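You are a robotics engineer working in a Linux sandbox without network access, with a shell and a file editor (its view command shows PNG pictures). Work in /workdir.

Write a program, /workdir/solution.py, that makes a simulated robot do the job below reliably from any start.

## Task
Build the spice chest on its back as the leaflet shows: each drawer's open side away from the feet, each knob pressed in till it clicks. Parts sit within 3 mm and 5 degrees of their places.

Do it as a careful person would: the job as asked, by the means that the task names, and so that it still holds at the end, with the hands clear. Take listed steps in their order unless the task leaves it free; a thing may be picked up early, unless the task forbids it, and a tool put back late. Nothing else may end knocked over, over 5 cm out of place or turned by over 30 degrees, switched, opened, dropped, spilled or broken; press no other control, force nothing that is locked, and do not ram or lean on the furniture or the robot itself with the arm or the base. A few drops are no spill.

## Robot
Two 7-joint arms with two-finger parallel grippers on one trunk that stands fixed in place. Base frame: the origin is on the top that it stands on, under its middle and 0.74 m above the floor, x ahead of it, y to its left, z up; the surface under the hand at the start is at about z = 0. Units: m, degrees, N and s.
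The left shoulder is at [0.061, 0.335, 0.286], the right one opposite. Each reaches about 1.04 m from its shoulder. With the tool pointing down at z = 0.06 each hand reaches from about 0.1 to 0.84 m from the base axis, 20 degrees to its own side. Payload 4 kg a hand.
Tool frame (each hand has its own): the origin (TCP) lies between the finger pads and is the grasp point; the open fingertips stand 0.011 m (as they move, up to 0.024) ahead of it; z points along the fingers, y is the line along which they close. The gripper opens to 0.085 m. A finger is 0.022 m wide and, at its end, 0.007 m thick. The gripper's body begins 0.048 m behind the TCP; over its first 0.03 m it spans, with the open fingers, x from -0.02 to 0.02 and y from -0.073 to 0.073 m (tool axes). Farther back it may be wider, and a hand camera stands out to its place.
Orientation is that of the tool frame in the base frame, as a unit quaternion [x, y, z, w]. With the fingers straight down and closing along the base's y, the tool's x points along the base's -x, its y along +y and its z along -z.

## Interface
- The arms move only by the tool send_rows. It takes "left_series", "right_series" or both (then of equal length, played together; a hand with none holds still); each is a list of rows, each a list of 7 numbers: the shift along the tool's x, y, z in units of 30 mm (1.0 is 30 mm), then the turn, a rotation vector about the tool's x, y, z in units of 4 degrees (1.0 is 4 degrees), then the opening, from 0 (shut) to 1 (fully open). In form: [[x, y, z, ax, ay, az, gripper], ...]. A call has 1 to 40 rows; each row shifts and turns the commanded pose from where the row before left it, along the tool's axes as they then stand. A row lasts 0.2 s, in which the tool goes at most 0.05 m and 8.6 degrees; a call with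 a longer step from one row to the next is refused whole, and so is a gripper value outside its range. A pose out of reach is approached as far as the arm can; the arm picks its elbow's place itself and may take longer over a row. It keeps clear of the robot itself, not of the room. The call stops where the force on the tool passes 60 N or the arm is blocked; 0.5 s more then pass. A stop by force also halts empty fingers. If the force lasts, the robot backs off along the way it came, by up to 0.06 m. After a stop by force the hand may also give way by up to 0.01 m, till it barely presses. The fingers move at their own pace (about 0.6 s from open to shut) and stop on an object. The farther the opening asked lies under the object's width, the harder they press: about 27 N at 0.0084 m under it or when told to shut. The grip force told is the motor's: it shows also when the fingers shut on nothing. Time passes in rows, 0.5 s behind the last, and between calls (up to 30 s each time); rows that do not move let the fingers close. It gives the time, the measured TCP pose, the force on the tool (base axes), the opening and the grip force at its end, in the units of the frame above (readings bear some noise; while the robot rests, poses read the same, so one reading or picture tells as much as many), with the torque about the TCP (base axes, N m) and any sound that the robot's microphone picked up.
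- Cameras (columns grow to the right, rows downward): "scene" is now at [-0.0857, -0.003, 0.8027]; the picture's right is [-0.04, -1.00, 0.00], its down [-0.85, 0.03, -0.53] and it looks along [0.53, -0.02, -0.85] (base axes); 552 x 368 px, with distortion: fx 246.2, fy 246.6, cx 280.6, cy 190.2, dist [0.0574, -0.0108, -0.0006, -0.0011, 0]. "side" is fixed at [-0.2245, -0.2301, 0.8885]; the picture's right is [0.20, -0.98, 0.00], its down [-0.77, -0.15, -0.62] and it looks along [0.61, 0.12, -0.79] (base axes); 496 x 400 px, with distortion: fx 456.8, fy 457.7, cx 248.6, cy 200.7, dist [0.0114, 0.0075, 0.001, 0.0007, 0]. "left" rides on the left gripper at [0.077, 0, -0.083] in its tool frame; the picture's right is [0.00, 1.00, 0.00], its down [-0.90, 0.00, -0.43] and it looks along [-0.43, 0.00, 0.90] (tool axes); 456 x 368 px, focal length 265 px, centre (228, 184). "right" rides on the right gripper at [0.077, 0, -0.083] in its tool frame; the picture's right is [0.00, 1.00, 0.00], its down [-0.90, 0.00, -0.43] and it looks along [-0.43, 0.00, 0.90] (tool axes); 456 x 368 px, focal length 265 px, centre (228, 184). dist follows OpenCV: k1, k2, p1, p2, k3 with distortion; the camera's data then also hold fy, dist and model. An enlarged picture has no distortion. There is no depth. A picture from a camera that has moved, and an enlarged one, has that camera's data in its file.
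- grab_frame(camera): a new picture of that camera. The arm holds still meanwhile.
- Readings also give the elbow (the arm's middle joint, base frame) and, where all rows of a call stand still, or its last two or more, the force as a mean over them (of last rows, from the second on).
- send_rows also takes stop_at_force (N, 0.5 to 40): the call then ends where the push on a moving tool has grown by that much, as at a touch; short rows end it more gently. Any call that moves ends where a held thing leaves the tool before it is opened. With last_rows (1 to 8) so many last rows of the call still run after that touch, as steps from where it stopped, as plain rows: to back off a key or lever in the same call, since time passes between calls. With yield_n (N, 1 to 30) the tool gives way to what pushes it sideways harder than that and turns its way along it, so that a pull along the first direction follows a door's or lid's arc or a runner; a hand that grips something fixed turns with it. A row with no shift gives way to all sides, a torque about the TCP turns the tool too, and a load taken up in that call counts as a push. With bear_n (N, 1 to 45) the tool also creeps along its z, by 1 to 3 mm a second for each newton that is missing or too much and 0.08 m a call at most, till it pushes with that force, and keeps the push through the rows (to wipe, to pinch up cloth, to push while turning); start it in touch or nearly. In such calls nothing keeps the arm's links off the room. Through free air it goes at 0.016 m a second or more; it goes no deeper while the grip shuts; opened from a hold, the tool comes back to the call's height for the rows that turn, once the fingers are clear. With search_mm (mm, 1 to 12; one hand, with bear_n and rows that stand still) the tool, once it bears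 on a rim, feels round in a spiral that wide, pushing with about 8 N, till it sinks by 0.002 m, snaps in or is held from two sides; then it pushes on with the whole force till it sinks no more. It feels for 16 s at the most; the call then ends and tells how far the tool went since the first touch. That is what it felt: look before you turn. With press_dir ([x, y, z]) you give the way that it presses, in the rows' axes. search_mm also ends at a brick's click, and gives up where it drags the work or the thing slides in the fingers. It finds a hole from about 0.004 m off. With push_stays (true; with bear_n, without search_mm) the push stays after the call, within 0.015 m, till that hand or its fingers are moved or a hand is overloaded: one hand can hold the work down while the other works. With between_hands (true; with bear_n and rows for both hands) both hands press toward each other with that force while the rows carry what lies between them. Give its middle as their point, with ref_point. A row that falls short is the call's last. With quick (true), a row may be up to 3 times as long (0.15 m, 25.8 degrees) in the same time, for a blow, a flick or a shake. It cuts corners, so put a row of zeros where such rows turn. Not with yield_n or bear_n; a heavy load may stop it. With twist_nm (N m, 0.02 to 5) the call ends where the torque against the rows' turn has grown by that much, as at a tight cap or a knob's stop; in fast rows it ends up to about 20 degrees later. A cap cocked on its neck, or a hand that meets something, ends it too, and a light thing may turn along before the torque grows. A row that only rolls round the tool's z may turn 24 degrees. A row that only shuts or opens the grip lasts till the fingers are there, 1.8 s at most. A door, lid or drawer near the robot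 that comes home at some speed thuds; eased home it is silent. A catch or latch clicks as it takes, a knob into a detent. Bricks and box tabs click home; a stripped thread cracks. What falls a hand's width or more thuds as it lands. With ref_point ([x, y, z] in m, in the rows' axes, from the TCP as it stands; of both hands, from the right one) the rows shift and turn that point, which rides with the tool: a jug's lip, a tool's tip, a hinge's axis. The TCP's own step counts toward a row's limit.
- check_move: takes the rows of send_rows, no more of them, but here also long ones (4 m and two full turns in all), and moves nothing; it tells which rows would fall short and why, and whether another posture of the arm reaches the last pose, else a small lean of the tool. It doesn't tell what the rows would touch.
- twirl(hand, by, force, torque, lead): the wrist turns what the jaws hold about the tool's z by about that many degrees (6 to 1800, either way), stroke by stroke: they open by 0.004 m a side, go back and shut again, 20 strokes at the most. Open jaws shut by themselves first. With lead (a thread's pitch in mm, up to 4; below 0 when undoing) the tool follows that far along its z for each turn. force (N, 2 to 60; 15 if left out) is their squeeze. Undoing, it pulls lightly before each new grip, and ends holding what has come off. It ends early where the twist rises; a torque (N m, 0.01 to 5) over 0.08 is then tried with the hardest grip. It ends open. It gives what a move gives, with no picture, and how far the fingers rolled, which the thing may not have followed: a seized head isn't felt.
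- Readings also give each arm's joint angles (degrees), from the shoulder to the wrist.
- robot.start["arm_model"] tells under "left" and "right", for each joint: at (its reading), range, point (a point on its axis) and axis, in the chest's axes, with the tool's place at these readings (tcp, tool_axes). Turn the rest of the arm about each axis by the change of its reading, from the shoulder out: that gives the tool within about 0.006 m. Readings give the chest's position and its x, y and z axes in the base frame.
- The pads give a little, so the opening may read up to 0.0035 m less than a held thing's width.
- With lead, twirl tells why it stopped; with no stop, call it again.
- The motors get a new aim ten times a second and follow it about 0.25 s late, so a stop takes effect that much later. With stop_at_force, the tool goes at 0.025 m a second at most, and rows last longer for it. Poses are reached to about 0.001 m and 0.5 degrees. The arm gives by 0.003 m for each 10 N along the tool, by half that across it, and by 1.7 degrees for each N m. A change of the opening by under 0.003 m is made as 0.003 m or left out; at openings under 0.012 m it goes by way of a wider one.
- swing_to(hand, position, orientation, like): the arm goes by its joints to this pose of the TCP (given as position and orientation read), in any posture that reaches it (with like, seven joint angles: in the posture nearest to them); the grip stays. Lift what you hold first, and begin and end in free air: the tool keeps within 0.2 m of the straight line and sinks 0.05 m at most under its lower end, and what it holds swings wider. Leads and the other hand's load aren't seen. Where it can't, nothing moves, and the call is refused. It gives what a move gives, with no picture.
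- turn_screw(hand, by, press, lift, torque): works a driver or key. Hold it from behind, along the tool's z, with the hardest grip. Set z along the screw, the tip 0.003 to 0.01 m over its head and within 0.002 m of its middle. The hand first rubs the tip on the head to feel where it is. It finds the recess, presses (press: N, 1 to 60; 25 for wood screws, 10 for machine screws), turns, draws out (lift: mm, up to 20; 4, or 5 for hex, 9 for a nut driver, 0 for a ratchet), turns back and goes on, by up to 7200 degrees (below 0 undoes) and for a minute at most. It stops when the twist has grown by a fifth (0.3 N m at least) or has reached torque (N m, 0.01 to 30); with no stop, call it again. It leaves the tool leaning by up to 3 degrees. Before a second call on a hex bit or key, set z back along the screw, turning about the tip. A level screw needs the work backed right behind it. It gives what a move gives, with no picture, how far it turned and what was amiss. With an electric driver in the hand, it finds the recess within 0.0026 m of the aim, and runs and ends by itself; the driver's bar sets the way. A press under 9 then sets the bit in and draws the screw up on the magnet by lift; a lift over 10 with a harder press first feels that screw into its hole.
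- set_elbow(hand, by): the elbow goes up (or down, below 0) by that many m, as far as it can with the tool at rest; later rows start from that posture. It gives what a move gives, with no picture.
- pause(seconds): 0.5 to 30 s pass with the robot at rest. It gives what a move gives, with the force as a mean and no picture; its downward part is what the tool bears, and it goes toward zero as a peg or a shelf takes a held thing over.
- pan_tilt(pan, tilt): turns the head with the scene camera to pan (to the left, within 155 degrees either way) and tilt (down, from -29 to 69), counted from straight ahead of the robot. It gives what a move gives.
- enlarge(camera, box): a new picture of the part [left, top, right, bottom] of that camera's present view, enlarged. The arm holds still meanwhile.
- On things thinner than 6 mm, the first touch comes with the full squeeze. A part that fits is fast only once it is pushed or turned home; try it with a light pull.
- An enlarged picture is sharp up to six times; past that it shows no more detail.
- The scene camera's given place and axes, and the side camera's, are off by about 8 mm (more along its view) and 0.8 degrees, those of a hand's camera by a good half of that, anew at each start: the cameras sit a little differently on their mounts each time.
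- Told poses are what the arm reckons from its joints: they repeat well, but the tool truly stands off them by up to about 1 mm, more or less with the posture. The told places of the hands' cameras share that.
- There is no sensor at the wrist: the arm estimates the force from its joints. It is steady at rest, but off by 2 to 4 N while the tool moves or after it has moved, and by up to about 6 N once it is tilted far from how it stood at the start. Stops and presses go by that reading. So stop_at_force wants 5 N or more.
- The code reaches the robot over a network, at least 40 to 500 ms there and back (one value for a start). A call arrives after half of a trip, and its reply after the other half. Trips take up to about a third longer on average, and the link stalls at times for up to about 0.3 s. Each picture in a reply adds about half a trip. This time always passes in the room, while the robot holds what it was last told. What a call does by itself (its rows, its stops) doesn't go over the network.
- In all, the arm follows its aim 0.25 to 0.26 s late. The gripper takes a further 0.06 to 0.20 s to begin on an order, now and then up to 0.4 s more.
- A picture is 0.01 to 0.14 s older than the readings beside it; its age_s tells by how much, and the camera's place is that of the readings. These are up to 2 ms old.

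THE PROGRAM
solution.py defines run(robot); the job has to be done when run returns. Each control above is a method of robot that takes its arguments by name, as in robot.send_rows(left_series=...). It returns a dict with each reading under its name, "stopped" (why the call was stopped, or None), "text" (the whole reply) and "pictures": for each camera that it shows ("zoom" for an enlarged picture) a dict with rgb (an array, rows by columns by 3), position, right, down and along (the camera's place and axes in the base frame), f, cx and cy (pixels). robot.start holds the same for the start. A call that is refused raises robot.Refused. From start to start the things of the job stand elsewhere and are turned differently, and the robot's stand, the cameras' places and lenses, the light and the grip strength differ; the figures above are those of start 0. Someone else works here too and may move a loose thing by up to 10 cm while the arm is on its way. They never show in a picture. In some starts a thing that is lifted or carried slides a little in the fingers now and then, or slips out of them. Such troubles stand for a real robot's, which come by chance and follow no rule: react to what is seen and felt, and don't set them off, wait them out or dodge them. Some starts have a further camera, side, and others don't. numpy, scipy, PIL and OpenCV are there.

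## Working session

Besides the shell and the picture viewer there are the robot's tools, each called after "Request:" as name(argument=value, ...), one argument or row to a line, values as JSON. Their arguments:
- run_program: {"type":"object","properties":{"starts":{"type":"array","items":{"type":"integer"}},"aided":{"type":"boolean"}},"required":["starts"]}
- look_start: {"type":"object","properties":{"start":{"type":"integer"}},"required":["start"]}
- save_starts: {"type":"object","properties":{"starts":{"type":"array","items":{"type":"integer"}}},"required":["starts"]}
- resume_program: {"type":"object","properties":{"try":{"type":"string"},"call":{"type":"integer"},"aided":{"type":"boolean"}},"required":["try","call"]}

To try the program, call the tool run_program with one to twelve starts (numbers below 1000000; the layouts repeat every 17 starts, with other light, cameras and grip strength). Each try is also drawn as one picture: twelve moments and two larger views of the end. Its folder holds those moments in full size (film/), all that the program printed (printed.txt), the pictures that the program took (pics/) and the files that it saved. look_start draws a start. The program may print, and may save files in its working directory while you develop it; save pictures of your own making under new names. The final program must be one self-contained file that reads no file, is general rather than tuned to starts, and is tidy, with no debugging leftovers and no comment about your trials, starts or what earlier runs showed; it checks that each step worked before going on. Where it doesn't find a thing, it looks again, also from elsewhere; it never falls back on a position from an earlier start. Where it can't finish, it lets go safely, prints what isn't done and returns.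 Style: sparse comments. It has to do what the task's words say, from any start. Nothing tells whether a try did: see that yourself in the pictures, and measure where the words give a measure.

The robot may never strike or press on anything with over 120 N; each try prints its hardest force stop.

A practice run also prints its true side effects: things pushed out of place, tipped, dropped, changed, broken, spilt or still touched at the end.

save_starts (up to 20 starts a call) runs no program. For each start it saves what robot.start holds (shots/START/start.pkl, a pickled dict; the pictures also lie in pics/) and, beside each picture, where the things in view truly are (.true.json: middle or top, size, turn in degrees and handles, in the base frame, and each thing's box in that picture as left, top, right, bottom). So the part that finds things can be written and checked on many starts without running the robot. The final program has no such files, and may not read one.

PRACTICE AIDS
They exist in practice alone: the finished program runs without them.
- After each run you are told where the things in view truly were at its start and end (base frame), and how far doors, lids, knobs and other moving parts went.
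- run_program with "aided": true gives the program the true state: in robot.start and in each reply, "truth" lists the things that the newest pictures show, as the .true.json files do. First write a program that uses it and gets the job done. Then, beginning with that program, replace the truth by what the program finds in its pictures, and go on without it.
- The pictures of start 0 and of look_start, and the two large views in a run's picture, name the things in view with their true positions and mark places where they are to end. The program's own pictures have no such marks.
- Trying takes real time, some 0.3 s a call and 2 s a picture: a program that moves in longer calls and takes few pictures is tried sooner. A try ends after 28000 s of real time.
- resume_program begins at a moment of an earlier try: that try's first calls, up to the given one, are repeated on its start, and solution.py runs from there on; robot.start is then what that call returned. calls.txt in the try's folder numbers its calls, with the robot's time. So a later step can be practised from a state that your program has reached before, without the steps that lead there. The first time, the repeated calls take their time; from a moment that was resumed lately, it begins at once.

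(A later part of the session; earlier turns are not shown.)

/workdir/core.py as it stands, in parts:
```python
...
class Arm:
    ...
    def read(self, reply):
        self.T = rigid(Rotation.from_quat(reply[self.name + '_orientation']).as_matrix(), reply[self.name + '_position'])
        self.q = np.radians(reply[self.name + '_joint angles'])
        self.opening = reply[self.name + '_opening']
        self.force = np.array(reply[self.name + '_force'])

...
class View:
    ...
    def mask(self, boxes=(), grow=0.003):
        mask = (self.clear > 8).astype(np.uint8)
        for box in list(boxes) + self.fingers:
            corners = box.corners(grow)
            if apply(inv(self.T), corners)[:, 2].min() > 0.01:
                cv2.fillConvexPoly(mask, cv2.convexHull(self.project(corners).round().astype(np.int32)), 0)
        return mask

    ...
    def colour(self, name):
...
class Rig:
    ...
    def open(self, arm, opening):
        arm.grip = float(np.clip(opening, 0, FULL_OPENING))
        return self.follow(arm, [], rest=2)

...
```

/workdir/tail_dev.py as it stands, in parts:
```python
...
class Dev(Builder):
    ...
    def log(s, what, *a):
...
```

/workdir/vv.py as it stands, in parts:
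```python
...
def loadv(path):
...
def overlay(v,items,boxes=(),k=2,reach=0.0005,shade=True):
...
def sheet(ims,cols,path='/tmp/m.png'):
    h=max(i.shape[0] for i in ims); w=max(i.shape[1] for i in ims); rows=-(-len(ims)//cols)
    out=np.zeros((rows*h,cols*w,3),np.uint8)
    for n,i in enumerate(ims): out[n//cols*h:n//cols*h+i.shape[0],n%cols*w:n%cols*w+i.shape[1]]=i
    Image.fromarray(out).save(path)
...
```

Request:
run_program(
  starts=[4,1,9,10],
  aided=true,
)

```text
start 4: the program ran to its end; ended at 1344 s after 597 calls; force stops 0; side effects: none; picture: runs/024_start4/film.png
truly, at the start (base frame, m): spice chest carcass middle [0.296, 0.23, 0.047], turned -90.0 degrees; single groove shelf middle [0.321, 0.496, 0.046], turned -92.0 degrees; double groove shelf middle [0.363, 0.494, 0.046], turned -92.0 degrees; wide divider middle [0.281, 0.542, 0.046], turned -92.0 degrees; narrow divider middle [0.277, 0.453, 0.046], turned -92.0 degrees; long drawer box middle [0.135, 0.012, 0.04], turned -72.0 degrees; deep drawer box middle [0.296, 0.003, 0.04], turned -23.0 degrees; deep drawer box middle [0.51, 0.034, 0.04], turned 14.0 degrees; shallow drawer box middle [0.444, 0.18, 0.04], turned -111.0 degrees; shallow drawer box middle [0.522, -0.121, 0.04], turned 31.0 degrees; turned walnut knob middle [0.187, 0.632, 0.008], turned -50.0 degrees; turned walnut knob middle [0.437, 0.445, 0.008], turned 98.0 degrees; turned walnut knob middle [0.176, 0.312, 0.008], turned -45.0 degrees; turned walnut knob middle [0.094, 0.397, 0.008], turned -158.0 degrees; turned walnut knob middle [0.124, 0.511, 0.008], turned 171.0 degrees; turned walnut knob middle [0.121, 0.593, 0.008], turned 121.0 degrees
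truly, at the end (base frame, m): spice chest carcass middle [0.296, 0.23, 0.047], turned -90.0 degrees; single groove shelf middle [0.282, 0.23, 0.046], turned -90.0 degrees; double groove shelf middle [0.334, 0.23, 0.046], turned -90.0 degrees; wide divider middle [0.308, 0.23, 0.046], turned 0.0 degrees; narrow divider middle [0.356, 0.23, 0.046], turned 0.0 degrees; long drawer box middle [0.253, 0.23, 0.046], turned -90.0 degrees; deep drawer box middle [0.308, 0.274, 0.046], turned -90.0 degrees; deep drawer box middle [0.308, 0.186, 0.046], turned -90.0 degrees; shallow drawer box middle [0.356, 0.273, 0.046], turned -90.0 degrees; shallow drawer box middle [0.357, 0.186, 0.046], turned -90.0 degrees; turned walnut knob middle [0.356, 0.273, 0.093], turned -30.0 degrees; turned walnut knob middle [0.308, 0.274, 0.093], turned -43.0 degrees; turned walnut knob middle [0.253, 0.273, 0.093], turned -29.0 degrees; turned walnut knob middle [0.253, 0.186, 0.093], turned -43.0 degrees; turned walnut knob middle [0.308, 0.186, 0.093], turned -44.0 degrees; turned walnut knob middle [0.357, 0.186, 0.093], turned -44.0 degrees
clock 1343.8 calls 597 pictures 126

start 1: the program ran to its end; ended at 1702 s after 734 calls; force stops 0; side effects: none; picture: runs/024_start1/film.png
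truly, at the start (base frame, m): spice chest carcass middle [0.47, -0.004, 0.047], turned 0.0 degrees; single groove shelf middle [0.182, 0.079, 0.046], turned -15.0 degrees; double groove shelf middle [0.193, 0.12, 0.046], turned -15.0 degrees; wide divider middle [0.128, 0.05, 0.046], turned -15.0 degrees; narrow divider middle [0.215, 0.027, 0.046], turned -15.0 degrees; long drawer box middle [0.696, -0.022, 0.04], turned -59.0 degrees; deep drawer box middle [0.851, -0.115, 0.04], turned 149.0 degrees; deep drawer box middle [0.726, -0.234, 0.04], turned -102.0 degrees; shallow drawer box middle [0.431, -0.217, 0.04], turned -96.0 degrees; shallow drawer box middle [0.884, 0.048, 0.04], turned -76.0 degrees; turned walnut knob middle [0.335, 0.092, 0.008], turned -139.0 degrees; turned walnut knob middle [0.362, -0.19, 0.008], turned -152.0 degrees; turned walnut knob middle [0.108, -0.088, 0.008], turned -152.0 degrees; turned walnut knob middle [0.305, -0.065, 0.009], turned 157.0 degrees; turned walnut knob middle [0.32, -0.153, 0.008], turned 38.0 degrees; turned walnut knob middle [0.273, -0.216, 0.008], turned -130.0 degrees
truly, at the end (base frame, m): spice chest carcass middle [0.47, -0.004, 0.047], turned 0.0 degrees; single groove shelf middle [0.47, -0.018, 0.046], turned 0.0 degrees; double groove shelf middle [0.47, 0.034, 0.046], turned 0.0 degrees; wide divider middle [0.47, 0.009, 0.046], turned -90.0 degrees; narrow divider middle [0.47, 0.056, 0.046], turned -90.0 degrees; long drawer box middle [0.47, -0.047, 0.046], turned 0.0 degrees; deep drawer box middle [0.514, 0.008, 0.046], turned 0.0 degrees; deep drawer box middle [0.427, 0.008, 0.046], turned 0.0 degrees; shallow drawer box middle [0.427, 0.056, 0.046], turned 0.0 degrees; shallow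 drawer box middle [0.514, 0.056, 0.046], turned 0.0 degrees; turned walnut knob middle [0.427, 0.008, 0.093], turned -24.0 degrees; turned walnut knob middle [0.513, -0.047, 0.093], turned 91.0 degrees; turned walnut knob middle [0.514, 0.056, 0.093], turned 92.0 degrees; turned walnut knob middle [0.426, -0.047, 0.093], turned 14.0 degrees; turned walnut knob middle [0.514, 0.008, 0.093], turned -14.0 degrees; turned walnut knob middle [0.427, 0.056, 0.093], turned -30.0 degrees
clock 1701.6 calls 734 pictures 151

start 9: the program ran to its end; ended at 1153 s after 583 calls; force stops 0; side effects: none; picture: runs/024_start9/film.png
truly, at the start (base frame, m): spice chest carcass middle [0.564, -0.091, 0.047], turned 93.0 degrees; single groove shelf middle [0.258, -0.028, 0.046], turned -1.0 degrees; double groove shelf middle [0.259, 0.014, 0.046], turned -1.0 degrees; wide divider middle [0.212, -0.069, 0.046], turned -1.0 degrees; narrow divider middle [0.302, -0.07, 0.046], turned -1.0 degrees; long drawer box middle [0.754, -0.159, 0.04], turned -94.0 degrees; deep drawer box middle [0.409, 0.097, 0.04], turned 177.0 degrees; deep drawer box middle [0.896, -0.094, 0.04], turned -35.0 degrees; shallow drawer box middle [0.747, 0.004, 0.04], turned 132.0 degrees; shallow drawer box middle [0.889, 0.082, 0.04], turned 102.0 degrees; turned walnut knob middle [0.36, -0.146, 0.008], turned -149.0 degrees; turned walnut knob middle [0.386, -0.26, 0.008], turned -53.0 degrees; turned walnut knob middle [0.373, -0.196, 0.008], turned -30.0 degrees; turned walnut knob middle [0.406, -0.238, 0.008], turned 86.0 degrees; turned walnut knob middle [0.381, 0.046, 0.008], turned 95.0 degrees; turned walnut knob middle [0.607, -0.252, 0.008], turned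 121.0 degrees
truly, at the end (base frame, m): spice chest carcass middle [0.564, -0.091, 0.047], turned 93.0 degrees; single groove shelf middle [0.578, -0.09, 0.046], turned 93.0 degrees; double groove shelf middle [0.526, -0.092, 0.046], turned 93.0 degrees; wide divider middle [0.552, -0.091, 0.046], turned -177.0 degrees; narrow divider middle [0.504, -0.094, 0.046], turned -177.0 degrees; long drawer box middle [0.608, -0.088, 0.046], turned 93.0 degrees; deep drawer box middle [0.554, -0.134, 0.046], turned 93.0 degrees; deep drawer box middle [0.55, -0.048, 0.046], turned 93.0 degrees; shallow drawer box middle [0.506, -0.137, 0.046], turned 93.0 degrees; shallow drawer box middle [0.502, -0.051, 0.046], turned 93.0 degrees; turned walnut knob middle [0.55, -0.048, 0.093], turned -132.0 degrees; turned walnut knob middle [0.502, -0.051, 0.093], turned 17.0 degrees; turned walnut knob middle [0.506, -0.137, 0.093], turned -163.0 degrees; turned walnut knob middle [0.554, -0.134, 0.093], turned -162.0 degrees; turned walnut knob middle [0.606, -0.045, 0.093], turned 47.0 degrees; turned walnut knob middle [0.61, -0.132, 0.093], turned 77.0 degrees
clock 1152.6 calls 583 pictures 111

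start 10: the program ran to its end; ended at 1623 s after 661 calls; force stops 0; side effects: none; picture: runs/024_start10/film.png
truly, at the start (base frame, m): spice chest carcass middle [0.293, 0.261, 0.047], turned -4.0 degrees; single groove shelf middle [0.348, 0.53, 0.046], turned -94.0 degrees; double groove shelf middle [0.39, 0.526, 0.046], turned -94.0 degrees; wide divider middle [0.31, 0.578, 0.046], turned -94.0 degrees; narrow divider middle [0.303, 0.488, 0.046], turned -94.0 degrees; long drawer box middle [0.214, -0.136, 0.04], turned 146.0 degrees; deep drawer box middle [0.103, 0.144, 0.04], turned -35.0 degrees; deep drawer box middle [0.24, 0.082, 0.04], turned 174.0 degrees; shallow drawer box middle [0.353, 0.013, 0.04], turned 10.0 degrees; shallow drawer box middle [0.575, -0.085, 0.04], turned 164.0 degrees; turned walnut knob middle [0.131, 0.454, 0.008], turned -70.0 degrees; turned walnut knob middle [0.426, 0.332, 0.008], turned 138.0 degrees; turned walnut knob middle [0.086, 0.211, 0.008], turned -175.0 degrees; turned walnut knob middle [0.458, 0.519, 0.008], turned 22.0 degrees; turned walnut knob middle [0.19, 0.576, 0.008], turned 141.0 degrees; turned walnut knob middle [0.133, 0.281, 0.008], turned 92.0 degrees
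truly, at the end (base frame, m): spice chest carcass middle [0.293, 0.261, 0.047], turned -4.0 degrees; single groove shelf middle [0.292, 0.248, 0.046], turned -3.0 degrees; double groove shelf middle [0.295, 0.299, 0.046], turned -4.0 degrees; wide divider middle [0.293, 0.274, 0.046], turned -94.0 degrees; narrow divider middle [0.296, 0.321, 0.046], turned 87.0 degrees; long drawer box middle [0.29, 0.218, 0.046], turned -3.0 degrees; deep drawer box middle [0.337, 0.271, 0.046], turned -4.0 degrees; deep drawer box middle [0.25, 0.276, 0.046], turned -4.0 degrees; shallow drawer box middle [0.253, 0.325, 0.046], turned -3.0 degrees; shallow drawer box middle [0.34, 0.319, 0.046], turned -4.0 degrees; turned walnut knob middle [0.337, 0.271, 0.093], turned -34.0 degrees; turned walnut knob middle [0.333, 0.216, 0.093], turned -33.0 degrees; turned walnut knob middle [0.25, 0.276, 0.093], turned -42.0 degrees; turned walnut knob middle [0.34, 0.319, 0.093], turned -63.0 degrees; turned walnut knob middle [0.253, 0.325, 0.093], turned -8.0 degrees; turned walnut knob middle [0.247, 0.221, 0.093], turned -49.0 degrees
clock 1623.2 calls 661 pictures 126
```

```bash
cd /workdir; ls runs/024_start1; ./br.sh 024_start4 024_start1 024_start9 024_start10
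```

```text
calls.txt
film
film.png
log.txt
pics
printed.txt
solution.py
states.pkl
views.pkl
== 024_start4
105/1 hold 2 0.8249 [-0.19 -0.25 -4.    0.31  0.1   0.07] 0.5215
188/4 TROUBLE a long drawer is not where it was lost [('long drawer', ([136.0, 26.0, 40.0], -72, 0))]
202/4 review [0.14 0.03 0.04] long drawer lost [('long drawer', ([136.0, 26.0, 40.0], -72, 0))] ('long drawer box', [0.135, 0.012, 0.04], -72.0, 0)
306/7 chest 0.6311 [296.36 229.81  -0.3 ] -89.7322
330/8 chest 0.6409 [296.25 229.87  -0.11] -89.8117
341/9 plan knob right 6.5 0.5 stopover 
346/9 sight 0.0 0.0 [0. 0. 0. 0. 0. 0.]
346/9 TROUBLE a knob is not where it was lost [('knob', ([177.0, 312.0, 9.0], 10, 78))]
365/9 review [0.18 0.31 0.01] knob lost [('knob', ([177.0, 312.0, 9.0], 10, 78))] ('turned walnut knob', [0.187, 0.632, 0.008], -50.0, 78) ('turned walnut knob', [
365/9 plan knob right 6.5 0.5 stopover 
455/11 plan knob left 4.0 1.0 stopover 
last [595 1333s] done turned walnut knob [-0.05  0.42 -8.96] -14.0 0
== 024_start1
251/6 plan deep drawer right 3.0 1.0 stopover 
342/8 hold 1 0.875 [ 0.35 -5.07 -1.4  -4.1  -0.2  -0.17] 0.6818
345/8 down -2.6087 [ 1.  -0.4  3.6]
346/8 down -2.8087 [-0.3 -1.6 13.8]
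361/8 down -1.8871 [1.  0.6 4.3]
373/8 down -1.568 [ 1.9 -1.   5.5]
384/8 down -2.1483 [1.2 0.  4.8]
385/8 down -2.4483 [-0.9 -0.7 13.9]
397/8 down -2.3544 [ 1.3 -1.3  4.4]
398/8 down -2.4544 [-0.7 -2.2 14.5]
410/8 down -1.8367 [ 0.9 -1.2  4.5]
421/8 down -1.7335 [ 1. -1.  4.]
432/8 down -1.7816 [ 0.3 -0.3  5.4]
436/8 TROUBLE the shallow drawer does not go in
453/8 sight 0.8077 0.0 [-2.6   4.63 -0.04 -0.    0.    0.04]
467/8 chest 0.4 [470.49  -4.45  -0.09] 0.0699
467/8 TROUBLE the carcass is not where it was
495/8 review [ 0.47 -0.    0.05] shallow drawer
518/9 plan knob left 5.7856 1.0 stopover 
594/10 down -1.7531 [0.8 0.3 2.3]
595/10 down -1.9531 [-0.3 -1.8 10.5]
last [731 1684s] done turned walnut knob [-0.69 -0.13 -8.5 ] -13.0 0
== 024_start9
239/5 chest 0.6789 [564.99 -89.59  -0.37] 92.597
252/6 plan deep drawer left 3.0 1.0 stopover 
314/7 chest 0.6869 [564.46 -91.86   0.46] 92.5462
321/7 chest 0.6683 [564.06 -91.68  -0.31] 92.4102
321/7 home 0.6118 [ 0.02 -0.07 -1.13  0.    0.17 -0.02]
345/8 chest 0.6802 [564.37 -91.27   0.05] 92.5394
345/8 home 0.6064 [-0.17 -0.67 -0.1   0.01 -0.06 -0.13]
346/9 plan knob right 4.0 1.0 stopover 
394/10 plan knob right 4.0 1.0 stopover 
443/11 plan knob left 5.8126 1.0 stopover 
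last [580 1137s] done turned walnut knob [ 1.93 -0.6  -8.68] -16.0 0
== 024_start10
181/3 down -3.0536 [1.8 0.9 0.1]
182/3 down -3.8536 [1.2 0.  1.5]
194/3 down -3.521 [ 2.2 -0.9  0.9]
195/3 down -4.021 [ 2.2 -0.2  1.2]
361/9 plan knob right 5.684 1.0 stopover 
374/9 TROUBLE the right hand did not get hold of a knob lost [('knob', ([133.0, 280.0, 8.0], 93, 77))]
394/9 review [0.13 0.28 0.01] knob lost [('knob', ([133.0, 280.0, 8.0], 93, 77))] ('turned walnut knob', [0.131, 0.454, 0.008], -70.0, 78) ('turned walnut knob', [
394/9 plan knob right 6.4 1.0 stopover 
445/10 plan knob left 4.684 1.0 stopover 
498/11 plan knob left 6.2856 1.0 stopover 
577/13 plan knob left 5.7856 1.0 stopover 
597/13 sight 1.0 0.0 [ -1.02   5.84   4.52 -31.76   0.93  -6.97]
last [658 1603s] done turned walnut knob [-1.38  0.96 -8.08] -14.0 0
```

Request:
run_program(
  starts=[11,12,13,14,15,16],
  aided=true,
)

```text
start 11: the program ran to its end; ended at 1438 s after 676 calls; force stops 0; side effects: none; picture: runs/025_start11/film.png
truly, at the start (base frame, m): spice chest carcass middle [0.474, -0.12, 0.047], turned -90.0 degrees; single groove shelf middle [0.241, -0.026, 0.046], turned 3.0 degrees; double groove shelf middle [0.239, 0.016, 0.046], turned 3.0 degrees; wide divider middle [0.199, -0.07, 0.046], turned 3.0 degrees; narrow divider middle [0.289, -0.065, 0.046], turned 3.0 degrees; long drawer box middle [0.667, -0.269, 0.04], turned -107.0 degrees; deep drawer box middle [0.793, -0.153, 0.04], turned -63.0 degrees; deep drawer box middle [0.685, -0.101, 0.04], turned -31.0 degrees; shallow drawer box middle [0.72, 0.037, 0.04], turned 83.0 degrees; shallow drawer box middle [0.866, 0.053, 0.04], turned -104.0 degrees; turned walnut knob middle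 [0.281, -0.205, 0.008], turned -164.0 degrees; turned walnut knob middle [0.407, 0.079, 0.008], turned -161.0 degrees; turned walnut knob middle [0.558, 0.091, 0.008], turned -32.0 degrees; turned walnut knob middle [0.158, -0.16, 0.008], turned 26.0 degrees; turned walnut knob middle [0.204, -0.24, 0.008], turned -81.0 degrees; turned walnut knob middle [0.182, 0.08, 0.008], turned -1.0 degrees
truly, at the end (base frame, m): spice chest carcass middle [0.475, -0.119, 0.047], turned -90.0 degrees; single groove shelf middle [0.462, -0.12, 0.046], turned -90.0 degrees; double groove shelf middle [0.514, -0.12, 0.046], turned 90.0 degrees; wide divider middle [0.487, -0.119, 0.046], turned 180.0 degrees; narrow divider middle [0.535, -0.12, 0.046], turned 179.0 degrees; long drawer box middle [0.432, -0.119, 0.046], turned -90.0 degrees; deep drawer box middle [0.488, -0.163, 0.046], turned -90.0 degrees; deep drawer box middle [0.488, -0.076, 0.046], turned -90.0 degrees; shallow drawer box middle [0.536, -0.077, 0.046], turned -90.0 degrees; shallow drawer box middle [0.535, -0.163, 0.046], turned -91.0 degrees; turned walnut knob middle [0.432, -0.162, 0.093], turned -84.0 degrees; turned walnut knob middle [0.432, -0.075, 0.093], turned 14.0 degrees; turned walnut knob middle [0.488, -0.076, 0.093], turned -134.0 degrees; turned walnut knob middle [0.158, -0.16, 0.008], turned 26.0 degrees; turned walnut knob middle [0.488, -0.163, 0.093], turned 29.0 degrees; turned walnut knob middle [0.536, -0.077, 0.093], turned 38.0 degrees
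 install
    raise Trouble(f'a {shape.name} is not in its place' + ''.join(f': {last}' for last in troubles[-1:]))
<run_path>.Trouble: a knob is not in its place: no hand can take a knob to its place

clock 1438.4 calls 676 pictures 133

start 12: the program ran to its end; ended at 1401 s after 682 calls; force stops 0; side effects: none; picture: runs/025_start12/film.png
truly, at the start (base frame, m): spice chest carcass middle [0.152, 0.15, 0.047], turned -87.0 degrees; single groove shelf middle [0.318, 0.431, 0.046], turned -87.0 degrees; double groove shelf middle [0.36, 0.433, 0.046], turned -87.0 degrees; wide divider middle [0.274, 0.474, 0.046], turned -87.0 degrees; narrow divider middle [0.278, 0.384, 0.046], turned -87.0 degrees; long drawer box middle [0.216, -0.071, 0.04], turned -173.0 degrees; deep drawer box middle [0.368, 0.182, 0.04], turned -29.0 degrees; deep drawer box middle [0.488, -0.248, 0.04], turned -90.0 degrees; shallow drawer box middle [0.377, -0.092, 0.04], turned 151.0 degrees; shallow drawer box middle [0.397, 0.02, 0.04], turned 91.0 degrees; turned walnut knob middle [0.143, 0.368, 0.008], turned 178.0 degrees; turned walnut knob middle [0.427, 0.386, 0.008], turned -106.0 degrees; turned walnut knob middle [0.14, 0.319, 0.008], turned 134.0 degrees; turned walnut knob middle [0.44, 0.263, 0.008], turned 93.0 degrees; turned walnut knob middle [0.1, 0.466, 0.008], turned 111.0 degrees; turned walnut knob middle [0.406, 0.341, 0.008], turned 149.0 degrees
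truly, at the end (base frame, m): spice chest carcass middle [0.152, 0.15, 0.047], turned -87.0 degrees; single groove shelf middle [0.139, 0.149, 0.046], turned -87.0 degrees; double groove shelf middle [0.191, 0.152, 0.046], turned -87.0 degrees; wide divider middle [0.165, 0.15, 0.046], turned -177.0 degrees; narrow divider middle [0.213, 0.153, 0.046], turned -177.0 degrees; long drawer box middle [0.109, 0.148, 0.046], turned -87.0 degrees; deep drawer box middle [0.163, 0.194, 0.046], turned -87.0 degrees; deep drawer box middle [0.167, 0.106, 0.046], turned -87.0 degrees; shallow drawer box middle [0.215, 0.109, 0.046], turned -87.0 degrees; shallow drawer box middle [0.211, 0.196, 0.046], turned -87.0 degrees; turned walnut knob middle [0.111, 0.104, 0.093], turned -88.0 degrees; turned walnut knob middle [0.215, 0.109, 0.093], turned -73.0 degrees; turned walnut knob middle [0.108, 0.191, 0.093], turned -88.0 degrees; turned walnut knob middle [0.167, 0.106, 0.093], turned -72.0 degrees; turned walnut knob middle [0.163, 0.194, 0.093], turned -70.0 degrees; turned walnut knob middle [0.211, 0.196, 0.093], turned 19.0 degrees
clock 1401.4 calls 682 pictures 135

start 13: the program ran to its end; ended at 1217 s after 608 calls; force stops 0; side effects: none; picture: runs/025_start13/film.png
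truly, at the start (base frame, m): spice chest carcass middle [0.279, 0.119, 0.047], turned -91.0 degrees; single groove shelf middle [0.335, 0.4, 0.046], turned -89.0 degrees; double groove shelf middle [0.377, 0.4, 0.046], turned -89.0 degrees; wide divider middle [0.293, 0.444, 0.046], turned -89.0 degrees; narrow divider middle [0.294, 0.354, 0.046], turned -89.0 degrees; long drawer box middle [0.275, -0.247, 0.04], turned -59.0 degrees; deep drawer box middle [0.234, -0.044, 0.04], turned 40.0 degrees; deep drawer box middle [0.478, -0.261, 0.04], turned -16.0 degrees; shallow drawer box middle [0.443, -0.06, 0.04], turned 83.0 degrees; shallow drawer box middle [0.444, 0.056, 0.04], turned -58.0 degrees; turned walnut knob middle [0.444, 0.262, 0.008], turned -55.0 degrees; turned walnut knob middle [0.143, 0.234, 0.008], turned 70.0 degrees; turned walnut knob middle [0.152, 0.518, 0.008], turned -143.0 degrees; turned walnut knob middle [0.377, 0.262, 0.008], turned -61.0 degrees; turned walnut knob middle [0.453, 0.394, 0.008], turned -74.0 degrees; turned walnut knob middle [0.243, 0.482, 0.009], turned -125.0 degrees
truly, at the end (base frame, m): spice chest carcass middle [0.278, 0.12, 0.047], turned -90.0 degrees; single groove shelf middle [0.265, 0.12, 0.046], turned -90.0 degrees; double groove shelf middle [0.317, 0.12, 0.046], turned -90.0 degrees; wide divider middle [0.291, 0.12, 0.046], turned 0.0 degrees; narrow divider middle [0.339, 0.119, 0.046], turned -1.0 degrees; long drawer box middle [0.236, 0.12, 0.046], turned -90.0 degrees; deep drawer box middle [0.292, 0.164, 0.046], turned -90.0 degrees; deep drawer box middle [0.291, 0.077, 0.046], turned -90.0 degrees; shallow drawer box middle [0.339, 0.076, 0.046], turned -91.0 degrees; shallow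 drawer box middle [0.339, 0.163, 0.046], turned -91.0 degrees; turned walnut knob middle [0.292, 0.164, 0.093], turned 89.0 degrees; turned walnut knob middle [0.236, 0.164, 0.093], turned 76.0 degrees; turned walnut knob middle [0.339, 0.076, 0.093], turned -60.0 degrees; turned walnut knob middle [0.235, 0.077, 0.093], turned -75.0 degrees; turned walnut knob middle [0.291, 0.077, 0.093], turned -66.0 degrees; turned walnut knob middle [0.339, 0.163, 0.093], turned -16.0 degrees
clock 1216.6 calls 608 pictures 123

start 14: the program ran to its end; ended at 1350 s after 650 calls; force stops 0; side effects: none; picture: runs/025_start14/film.png
truly, at the start (base frame, m): spice chest carcass middle [0.28, 0.235, 0.047], turned -89.0 degrees; single groove shelf middle [0.339, 0.481, 0.046], turned -86.0 degrees; double groove shelf middle [0.381, 0.483, 0.046], turned -86.0 degrees; wide divider middle [0.294, 0.523, 0.046], turned -86.0 degrees; narrow divider middle [0.3, 0.433, 0.046], turned -86.0 degrees; long drawer box middle [0.209, 0.01, 0.04], turned 93.0 degrees; deep drawer box middle [0.301, -0.075, 0.04], turned -44.0 degrees; deep drawer box middle [0.318, -0.219, 0.04], turned 92.0 degrees; shallow drawer box middle [0.456, 0.123, 0.04], turned 54.0 degrees; shallow drawer box middle [0.429, -0.136, 0.04], turned -109.0 degrees; turned walnut knob middle [0.2, 0.386, 0.008], turned -67.0 degrees; turned walnut knob middle [0.127, 0.204, 0.008], turned -59.0 degrees; turned walnut knob middle [0.171, 0.61, 0.008], turned 18.0 degrees; turned walnut knob middle [0.46, 0.389, 0.008], turned 167.0 degrees; turned walnut knob middle [0.075, 0.518, 0.008], turned -179.0 degrees; turned walnut knob middle [0.512, 0.316, 0.008], turned 16.0 degrees
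truly, at the end (base frame, m): spice chest carcass middle [0.28, 0.235, 0.047], turned -89.0 degrees; single groove shelf middle [0.267, 0.235, 0.046], turned -89.0 degrees; double groove shelf middle [0.319, 0.235, 0.046], turned -89.0 degrees; wide divider middle [0.292, 0.236, 0.046], turned 1.0 degrees; narrow divider middle [0.341, 0.236, 0.046], turned 1.0 degrees; long drawer box middle [0.237, 0.234, 0.046], turned -89.0 degrees; deep drawer box middle [0.292, 0.279, 0.046], turned -89.0 degrees; deep drawer box middle [0.294, 0.192, 0.046], turned -89.0 degrees; shallow drawer box middle [0.341, 0.279, 0.046], turned -89.0 degrees; shallow drawer box middle [0.341, 0.193, 0.046], turned -89.0 degrees; turned walnut knob middle [0.236, 0.278, 0.093], turned -29.0 degrees; turned walnut knob middle [0.237, 0.191, 0.093], turned -59.0 degrees; turned walnut knob middle [0.341, 0.193, 0.093], turned 121.0 degrees; turned walnut knob middle [0.292, 0.279, 0.093], turned -43.0 degrees; turned walnut knob middle [0.341, 0.279, 0.093], turned -28.0 degrees; turned walnut knob middle [0.294, 0.192, 0.093], turned -50.0 degrees
clock 1350.2 calls 650 pictures 125

start 15: the program ran to its end; ended at 1713 s after 740 calls; force stops 0; side effects: none; picture: runs/025_start15/film.png
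truly, at the start (base frame, m): spice chest carcass middle [0.293, 0.227, 0.047], turned -90.0 degrees; single groove shelf middle [0.315, 0.507, 0.046], turned -90.0 degrees; double groove shelf middle [0.357, 0.507, 0.046], turned -90.0 degrees; wide divider middle [0.273, 0.552, 0.046], turned -90.0 degrees; narrow divider middle [0.273, 0.462, 0.046], turned -90.0 degrees; long drawer box middle [0.16, -0.058, 0.04], turned -101.0 degrees; deep drawer box middle [0.343, 0.02, 0.04], turned 113.0 degrees; deep drawer box middle [0.313, -0.089, 0.04], turned 40.0 degrees; shallow drawer box middle [0.468, 0.238, 0.04], turned -159.0 degrees; shallow drawer box middle [0.5, -0.129, 0.04], turned 148.0 degrees; turned walnut knob middle [0.493, 0.327, 0.008], turned 17.0 degrees; turned walnut knob middle [0.198, 0.369, 0.008], turned 41.0 degrees; turned walnut knob middle [0.428, 0.444, 0.008], turned -12.0 degrees; turned walnut knob middle [0.193, 0.424, 0.008], turned 168.0 degrees; turned walnut knob middle [0.14, 0.16, 0.008], turned 83.0 degrees; shelf rack middle [0.315, 0.507, 0.01], turned -90.0 degrees
truly, at the end (base frame, m): spice chest carcass middle [0.293, 0.227, 0.047], turned -90.0 degrees; single groove shelf middle [0.28, 0.227, 0.046], turned -90.0 degrees; double groove shelf middle [0.332, 0.226, 0.046], turned -90.0 degrees; wide divider middle [0.306, 0.227, 0.046], turned 0.0 degrees; narrow divider middle [0.354, 0.226, 0.046], turned 0.0 degrees; long drawer box middle [0.25, 0.227, 0.046], turned -90.0 degrees; deep drawer box middle [0.306, 0.27, 0.046], turned -90.0 degrees; deep drawer box middle [0.306, 0.184, 0.046], turned -91.0 degrees; shallow drawer box middle [0.354, 0.269, 0.046], turned -90.0 degrees; shallow drawer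 box middle [0.354, 0.183, 0.046], turned -90.0 degrees; turned walnut knob middle [0.354, 0.183, 0.093], turned 119.0 degrees; turned walnut knob middle [0.306, 0.184, 0.093], turned -47.0 degrees; turned walnut knob middle [0.25, 0.271, 0.093], turned -60.0 degrees; turned walnut knob middle [0.354, 0.269, 0.093], turned -45.0 degrees; turned walnut knob middle [0.306, 0.27, 0.093], turned -15.0 degrees; turned walnut knob middle [0.25, 0.184, 0.093], turned -45.0 degrees
clock 1712.5 calls 736 pictures 152

start 16: the program ran to its end; ended at 1983 s after 851 calls; force stops 0; side effects: none; picture: runs/025_start16/film.png
truly, at the start (base frame, m): spice chest carcass middle [0.296, 0.23, 0.047], turned -90.0 degrees; single groove shelf middle [0.355, 0.494, 0.046], turned -93.0 degrees; double groove shelf middle [0.397, 0.492, 0.046], turned -93.0 degrees; wide divider middle [0.316, 0.541, 0.046], turned -93.0 degrees; narrow divider middle [0.311, 0.451, 0.046], turned -93.0 degrees; long drawer box middle [0.235, -0.077, 0.04], turned -105.0 degrees; deep drawer box middle [0.408, 0.061, 0.04], turned 140.0 degrees; deep drawer box middle [0.45, -0.058, 0.04], turned -133.0 degrees; shallow drawer box middle [0.131, 0.07, 0.04], turned 35.0 degrees; shallow drawer box middle [0.361, -0.214, 0.04], turned 80.0 degrees; turned walnut knob middle [0.211, 0.413, 0.008], turned -171.0 degrees; turned walnut knob middle [0.127, 0.487, 0.008], turned 60.0 degrees; turned walnut knob middle [0.451, 0.406, 0.008], turned -177.0 degrees; turned walnut knob middle [0.414, 0.271, 0.008], turned 98.0 degrees; turned walnut knob middle [0.15, 0.224, 0.008], turned -22.0 degrees; turned walnut knob middle [0.416, 0.359, 0.008], turned 149.0 degrees
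truly, at the end (base frame, m): spice chest carcass middle [0.295, 0.23, 0.047], turned -90.0 degrees; single groove shelf middle [0.282, 0.23, 0.046], turned 90.0 degrees; double groove shelf middle [0.334, 0.23, 0.046], turned -90.0 degrees; wide divider middle [0.308, 0.23, 0.046], turned 0.0 degrees; narrow divider middle [0.356, 0.23, 0.046], turned 0.0 degrees; long drawer box middle [0.252, 0.231, 0.046], turned -90.0 degrees; deep drawer box middle [0.308, 0.274, 0.046], turned -90.0 degrees; deep drawer box middle [0.308, 0.187, 0.046], turned -90.0 degrees; shallow drawer box middle [0.355, 0.274, 0.046], turned -90.0 degrees; shallow drawer box middle [0.356, 0.187, 0.046], turned -90.0 degrees; turned walnut knob middle [0.211, 0.413, 0.008], turned -171.0 degrees; turned walnut knob middle [0.127, 0.487, 0.008], turned 60.0 degrees; turned walnut knob middle [0.451, 0.406, 0.008], turned -177.0 degrees; turned walnut knob middle [0.252, 0.187, 0.093], turned 30.0 degrees; turned walnut knob middle [0.252, 0.274, 0.093], turned -28.0 degrees; turned walnut knob middle [0.308, 0.274, 0.093], turned -44.0 degrees
tall
    raise Trouble(f'a {shape.name} is not in its place' + ''.join(f': {last}' for last in troubles[-1:]))
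<run_path>.Trouble: a knob is not in its place: the left hand did not get hold of a knob

clock 1982.7 calls 851 pictures 187
```

```bash
cd /workdir; ./br.sh 025_start11 025_start12 025_start13 025_start14 025_start15 025_start16 | grep -v "^  \|chest 0.6\|review" | cut -c1-140
```

```text
== 025_start11
213/4 TROUBLE a long drawer slipped out of the right hand lost [('long drawer', ([668.0, -268.0, 129.0], -107, 0))]
239/4 TROUBLE a long drawer slipped out of the right hand lost [('long drawer', ([673.0, -271.0, 161.0], -107, 0))]
306/5 home 0.7037 [ 0.08  0.62 -1.85 -0.03  0.51 -0.13]
352/7 chest 0.5625 [ 474.35 -119.8    -0.12] -89.8157
400/9 plan knob left 4.0 1.0 stopover 
447/10 plan knob right 6.8126 0.5 stopover 
451/10 sight 0.0 0.0 [0. 0. 0. 0. 0. 0.]
451/10 TROUBLE a knob is not where it was lost [('knob', ([281.0, -205.0, 9.0], 152, 77))]
465/10 plan knob right 6.3126 0.5 stopover 
492/10 sight 1.0 0.0 [  0.53   5.22  -3.39 -25.74   0.58  -5.53]
512/10 down 0.0904 [ 0.4 -0.4  1.8]
538/11 TROUBLE a knob slipped out of the left hand lost [('knob', ([605.0, 51.0, 179.0], -60, 72))]
577/11 down -1.9132 [ 0.6 -0.9  3. ]
613/12 down 0.3957 [0.4 0.2 0.5]
656/14 TROUBLE no hand can take a knob to its place
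658/14 TROUBLE no hand can take a knob to its place
660/14 TROUBLE no hand can take a knob to its place
662/14 TROUBLE no hand can take a knob to its place
664/14 TROUBLE no hand can take a knob to its place
666/14 TROUBLE no hand can take a knob to its place
668/14 TROUBLE no hand can take a knob to its place
670/14 TROUBLE no hand can take a knob to its place
672/14 TROUBLE no hand can take a knob to its place
674/14 TROUBLE no hand can take a knob to its place
Traceback (most recent call last):
<run_path>.Trouble: a knob is not in its place: no hand can take a knob to its place
last [674 1433s] TROUBLE no hand can take a knob to its place
== 025_start12
210/4 sight 0.303 0.4662 [ 0.94 -5.96 -0.03 -0.01 -0.    0.23]
210/4 TROUBLE a long drawer is not where it was lost [('long drawer', ([216.0, -71.0, 40.0], -173, 0))]
393/10 plan knob left 5.684 1.0 stopover 
401/10 sight 0.0 0.0 [0. 0. 0. 0. 0. 0.]
401/10 TROUBLE a knob is not where it was lost [('knob', ([144.0, 366.0, 9.0], -132, 77))]
417/10 plan knob left 6.7856 1.0 stopover 
472/11 sight 0.0 0.0 [0. 0. 0. 0. 0. 0.]
472/11 TROUBLE a knob is not where it was lost [('knob', ([100.0, 465.0, 9.0], 165, 77))]
475/11 TROUBLE the left arm was stopped: stopped in row 6 (left hand): the arm was blocked (arm near the robot's body); the commanded pose i
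496/11 sight 0.0 0.0 [0. 0. 0. 0. 0. 0.]
496/11 TROUBLE a knob is not where it was lost [('knob', ([99.0, 465.0, 8.0], 163, 74))]
499/11 TROUBLE the left arm was stopped: stopped in row 5 (left hand): the arm was blocked (arm near the robot's body); the commanded pose i
554/12 plan knob right 4.0 1.0 stopover 
602/13 plan knob left 4.0 1.0 stopover 
last [680 1390s] done turned walnut knob [ 0.6  -0.53 -8.6 ] -16.0 0
== 025_start13
140/2 down -4.2183 [-1.   0.   0.6]
141/2 down -4.9183 [-2.   0.6  9.5]
339/9 plan knob right 5.8126 1.0 stopover 
359/9 sight 1.0 0.0 [  0.17   9.31  -1.03 -16.74   1.06  -3.72]
379/9 down -2.0526 [ 2.3 -1.7 -0.9]
390/10 plan knob right 5.684 1.0 stopover 
441/11 plan knob left 4.0 1.0 stopover 
521/13 plan knob left 8.1459 1.0 stopover 
544/13 sight 1.0 0.0 [ 0.71  6.47 -2.07 -4.33  0.74 -0.96]
last [606 1205s] done turned walnut knob [ 0.95  0.5  -8.73] -15.0 0
== 025_start14
339/9 plan knob left 6.0 1.0 stopover 
393/10 plan knob right 4.0 1.0 stopover 
397/10 sight 0.0 0.0 [0. 0. 0. 0. 0. 0.]
397/10 TROUBLE a knob is not where it was lost [('knob', ([127.0, 204.0, 8.0], -7, 76))]
410/10 TROUBLE the left arm was stopped: stopped in row 22 (left hand): the arm was blocked (arm near the robot's body); the commanded pose 
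427/10 plan knob right 4.0 1.0 stopover 
483/11 plan knob left 4.0 1.0 stopover 
598/14 plan knob left 4.6667 1.0 stopover 
last [647 1333s] done turned walnut knob [ 1.19  0.32 -7.93] -15.0 0
== 025_start15
335/9 plan knob left 5.684 1.0 stopover 
373/9 down -1.9236 [-0.7  1.6  1.5]
383/10 plan knob right 4.0 1.0 stopover 
388/10 sight 0.0 0.0 [0. 0. 0. 0. 0. 0.]
388/10 TROUBLE a knob is not where it was lost [('knob', ([140.0, 161.0, 9.0], 135, 78))]
407/10 plan knob right 4.0 1.0 stopover 
459/11 plan knob left 5.684 1.0 stopover 
464/11 sight 0.0 0.0 [0. 0. 0. 0. 0. 0.]
464/11 TROUBLE a knob is not where it was lost [('knob', ([193.0, 426.0, 9.0], 119, 78))]
REFUSED swing_to it found no way there; nothing moved
480/11 plan knob left 5.3333 1.0 stopover 
484/11 sight 0.0 0.1829 [0. 0. 0. 0. 0. 0.]
484/11 TROUBLE a knob is not where it was lost [('knob', ([193.0, 425.0, 9.0], 119, 78))]
487/11 TROUBLE the left arm was stopped: stopped in row 19 (left hand): the arm was blocked (arm near the robot's body); the commanded pose 
REFUSED swing_to it found no way there; nothing moved
503/11 plan knob left 6.2856 1.0 stopover 
512/11 TROUBLE the left hand did not get hold of a knob lost [('knob', ([193.0, 425.0, 9.0], 118, 77))]
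529/11 plan knob left 5.3333 1.0 stopover 
533/11 sight 0.0 0.0 [0. 0. 0. 0. 0. 0.]
533/11 TROUBLE a knob is not where it was lost [('knob', ([193.0, 425.0, 9.0], 115, 77))]
REFUSED swing_to it found no way there; nothing moved
549/11 plan knob left 6.2856 1.0 stopover 
555/11 sight 0.0 0.1176 [0. 0. 0. 0. 0. 0.]
555/11 TROUBLE a knob is not where it was lost [('knob', ([193.0, 426.0, 9.0], 120, 78))]
REFUSED swing_to it found no way there; nothing moved
571/11 plan knob left 5.684 1.0 stopover 
682/14 plan knob left 5.3333 1.0 stopover 
last [733 1695s] done turned walnut knob [ 0.59  0.17 -8.71] -16.0 0
== 025_start16
67/0 TROUBLE a single groove shelf slipped out of the left hand lost [('single groove shelf', ([290.0, 241.0, 170.0], -90, 0))]
82/0 seek single groove shelf ([291.0, 243.0, 52.0], -83, 87) 0.899 0.0 4.7941 [992.74 989.7  987.52 972.71 968.45 957.32]
82/0 plan single groove shelf left 5.8779 1.0  meeting
93/0 plan single groove shelf right 3.0 1.0 stopover 
122/0 swept left [ 0.48 23.88] [139. -51.  27.  87.  40. 117. 175.] [-80.   6.   0.  65.  -0. 109.   0.] left hand out of reach, approached 
220/2 down -3.5122 [0.4 1.2 0.1]
221/2 down -4.0122 [0.3 1.4 0.3]
258/3 hold 2 0.7377 [ 0.53 -0.81 -3.79 -0.08 -0.08  0.01] 0.5638
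292/4 TROUBLE a long drawer slipped out of the right hand lost [('long drawer', ([236.0, -75.0, 113.0], -105, 0))]
421/7 home 0.637 [ 0.22 -0.2  -0.25  0.01  0.53 -0.  ]
449/8 home 0.6382 [ 0.03  0.04 -0.51 -0.    0.29 -0.04]
450/9 plan knob right 4.0 1.0 stopover 
497/10 plan knob left 5.184 1.0 stopover 
501/10 sight 0.0 0.0 [0. 0. 0. 0. 0. 0.]
501/10 TROUBLE a knob is not where it was lost [('knob', ([414.0, 272.0, 9.0], 149, 78))]
519/10 plan knob left 5.8333 1.0 stopover 
568/11 plan knob left 4.0 1.0 stopover 
621/12 plan knob left 5.684 1.0 stopover 
629/12 plan knob left 6.2856 1.0 stopover 
634/12 sight 0.0 0.0 [0. 0. 0. 0. 0. 0.]
634/12 TROUBLE a knob is not where it was lost [('knob', ([210.0, 414.0, 8.0], 143, 78))]
650/12 plan knob left 6.8126 1.0 stopover 
655/12 sight 0.0 0.0 [0. 0. 0. 0. 0. 0.]
655/12 TROUBLE a knob is not where it was lost [('knob', ([210.0, 414.0, 8.0], 143, 76))]
671/12 plan knob left 6.184 1.0 stopover 
676/12 sight 0.0 0.579 [0. 0. 0. 0. 0. 0.]
676/12 TROUBLE a knob is not where it was lost [('knob', ([211.0, 414.0, 8.0], 138, 75))]
691/12 plan knob left 6.2856 1.0 stopover 
700/12 TROUBLE the left hand did not get hold of a knob lost [('knob', ([210.0, 414.0, 8.0], 140, 78))]
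718/12 plan knob left 6.8126 1.0 stopover 
727/12 TROUBLE the left hand did not get hold of a knob lost [('knob', ([210.0, 414.0, 8.0], 145, 78))]
742/12 plan knob left 7.0 1.0 stopover 
746/12 sight 0.0 0.1471 [0. 0. 0. 0. 0. 0.]
746/12 TROUBLE a knob is not where it was lost [('knob', ([211.0, 414.0, 8.0], 139, 76))]
763/12 plan knob left 6.3126 1.0 stopover 
772/12 TROUBLE the left hand did not get hold of a knob lost [('knob', ([210.0, 413.0, 9.0], 137, 81))]
788/12 plan knob left 6.5 1.0 stopover 
797/12 TROUBLE the left hand did not get hold of a knob lost [('knob', ([210.0, 414.0, 8.0], 143, 77))]
815/12 plan knob left 6.5 1.0 stopover 
824/12 TROUBLE the left hand did not get hold of a knob lost [('knob', ([210.0, 414.0, 8.0], 139, 77))]
840/12 plan knob left 6.184 1.0 stopover 
849/12 TROUBLE the left hand did not get hold of a knob lost [('knob', ([210.0, 413.0, 8.0], 141, 77))]
Traceback (most recent call last):
<run_path>.Trouble: a knob is not in its place: the left hand did not get hold of a knob
last [849 1979s] TROUBLE the left hand did not get hold of a knob lost [('knob', ([21
```

```bash
cd /workdir; grep -H groove runs/02[0-5]_*/log.txt | grep -v "shelf" | sed 's/runs.//; s/.log.txt//' | awk '{print $1,$4,$5,$6}' | paste - - - | cut -c1-150; grep -h hollow runs/02[0-5]_*/log.txt | awk '{print $NF}' | sort -n | tr '\n' ' '
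```

```text
020_start0:[59 1 0.9341 0.3907	020_start0:[61 -1 0.9286 0.0111	020_start3:[55 1 0.8242 0.0244
020_start5:[54 1 0.7582 0.0146	020_start6:[57 1 0.8736 0.0199	021_start2:[54 1 0.8681 0.0248
021_start4:[55 1 0.8736 0.0228	021_start7:[56 1 0.8681 0.0197	021_start8:[69 1 0.8681 0.0139
024_start1:[59 1 0.8681 0.0255	024_start10:[56 1 0.9231 0.0249	024_start4:[55 1 0.8516 0.0154
024_start9:[57 1 0.8516 0.4022	024_start9:[60 -1 0.8681 0.0177	025_start11:[59 1 0.8846 0.4227
025_start11:[62 -1 0.8956 0.0105	025_start12:[58 1 0.9231 0.0182	025_start13:[54 1 0.8681 0.0126
025_start14:[53 1 0.8297 0.0109	025_start15:[55 1 0.8846 0.0202	025_start16:[57 1 0.8846 0.0126
025_start16:[128 1 0.8967 0.0155		
None 0.0051 0.0073 0.0083 0.0084 0.0085 0.0086 0.0091 0.0103 0.0104 0.0115 0.0121 0.0132 0.0137 0.0139 0.0144 0.0144 0.0149 0.0151 0.0155 0.0166 0.0175 0.0178 0.0182 0.0182 0.0182 0.0191 0.0193 0.0201 0.0203 0.0206 0.0214 0.0215 0.022 0.0222 0.0224 0.0249 0.0272 0.0273 0.0308 0.0364 0.0393 0.0413 0.0416 0.1419 0.1548 0.2754 0.3587 0.3721 0.3768 0.3886 0.3896 0.3959 0.4112 0.4128 0.4141 0.4162 0.4239 0.4248 0.4346 0.4648 0.4824 0.4825 0.4908 0.4984 0.4995 0.5214 0.5371 0.5422 0.5472 0.5768 0.602 0.6381 0.6818 0.8933 
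```

```bash
cd /workdir; grep "done single" runs/025_start16/log.txt; cat > t_sight.py <<'E'
from vv import *
import re
ims=[]
for folder in sys.argv[1:]:
    L=open(f'runs/{folder}/log.txt').read().split('\n'); d=None
    for i,l in enumerate(L):
        m=re.match(r'\[(\d+) .*\] sight 0\.0 ',l)
        if m and 'knob' in L[i+1]:
            if d is None: d,cams,views=loadv('runs/'+folder)
            v=[v for v in views if v.tag==int(m[1])][0]
            im=overlay(v,[],k=1).copy(); b=v.colour('brown')*v.mask(); cs,_=cv2.findContours(b.astype(np.uint8),0,1); cv2.drawContours(im,cs,-1,(0,255,0),1)
            cv2.putText(im,folder[4:]+' '+m[1],(5,25),0,.8,(255,255,0),2); ims.append(cv2.resize(im,(320,258),interpolation=cv2.INTER_AREA))
sheet(ims,5)
E
python3 t_sight.py 024_start4 025_start11 025_start12 025_start14 025_start15 025_start16
```

```text
[160 420s] done single groove shelf [-1.   0.4 40. ] 0.0 180
```

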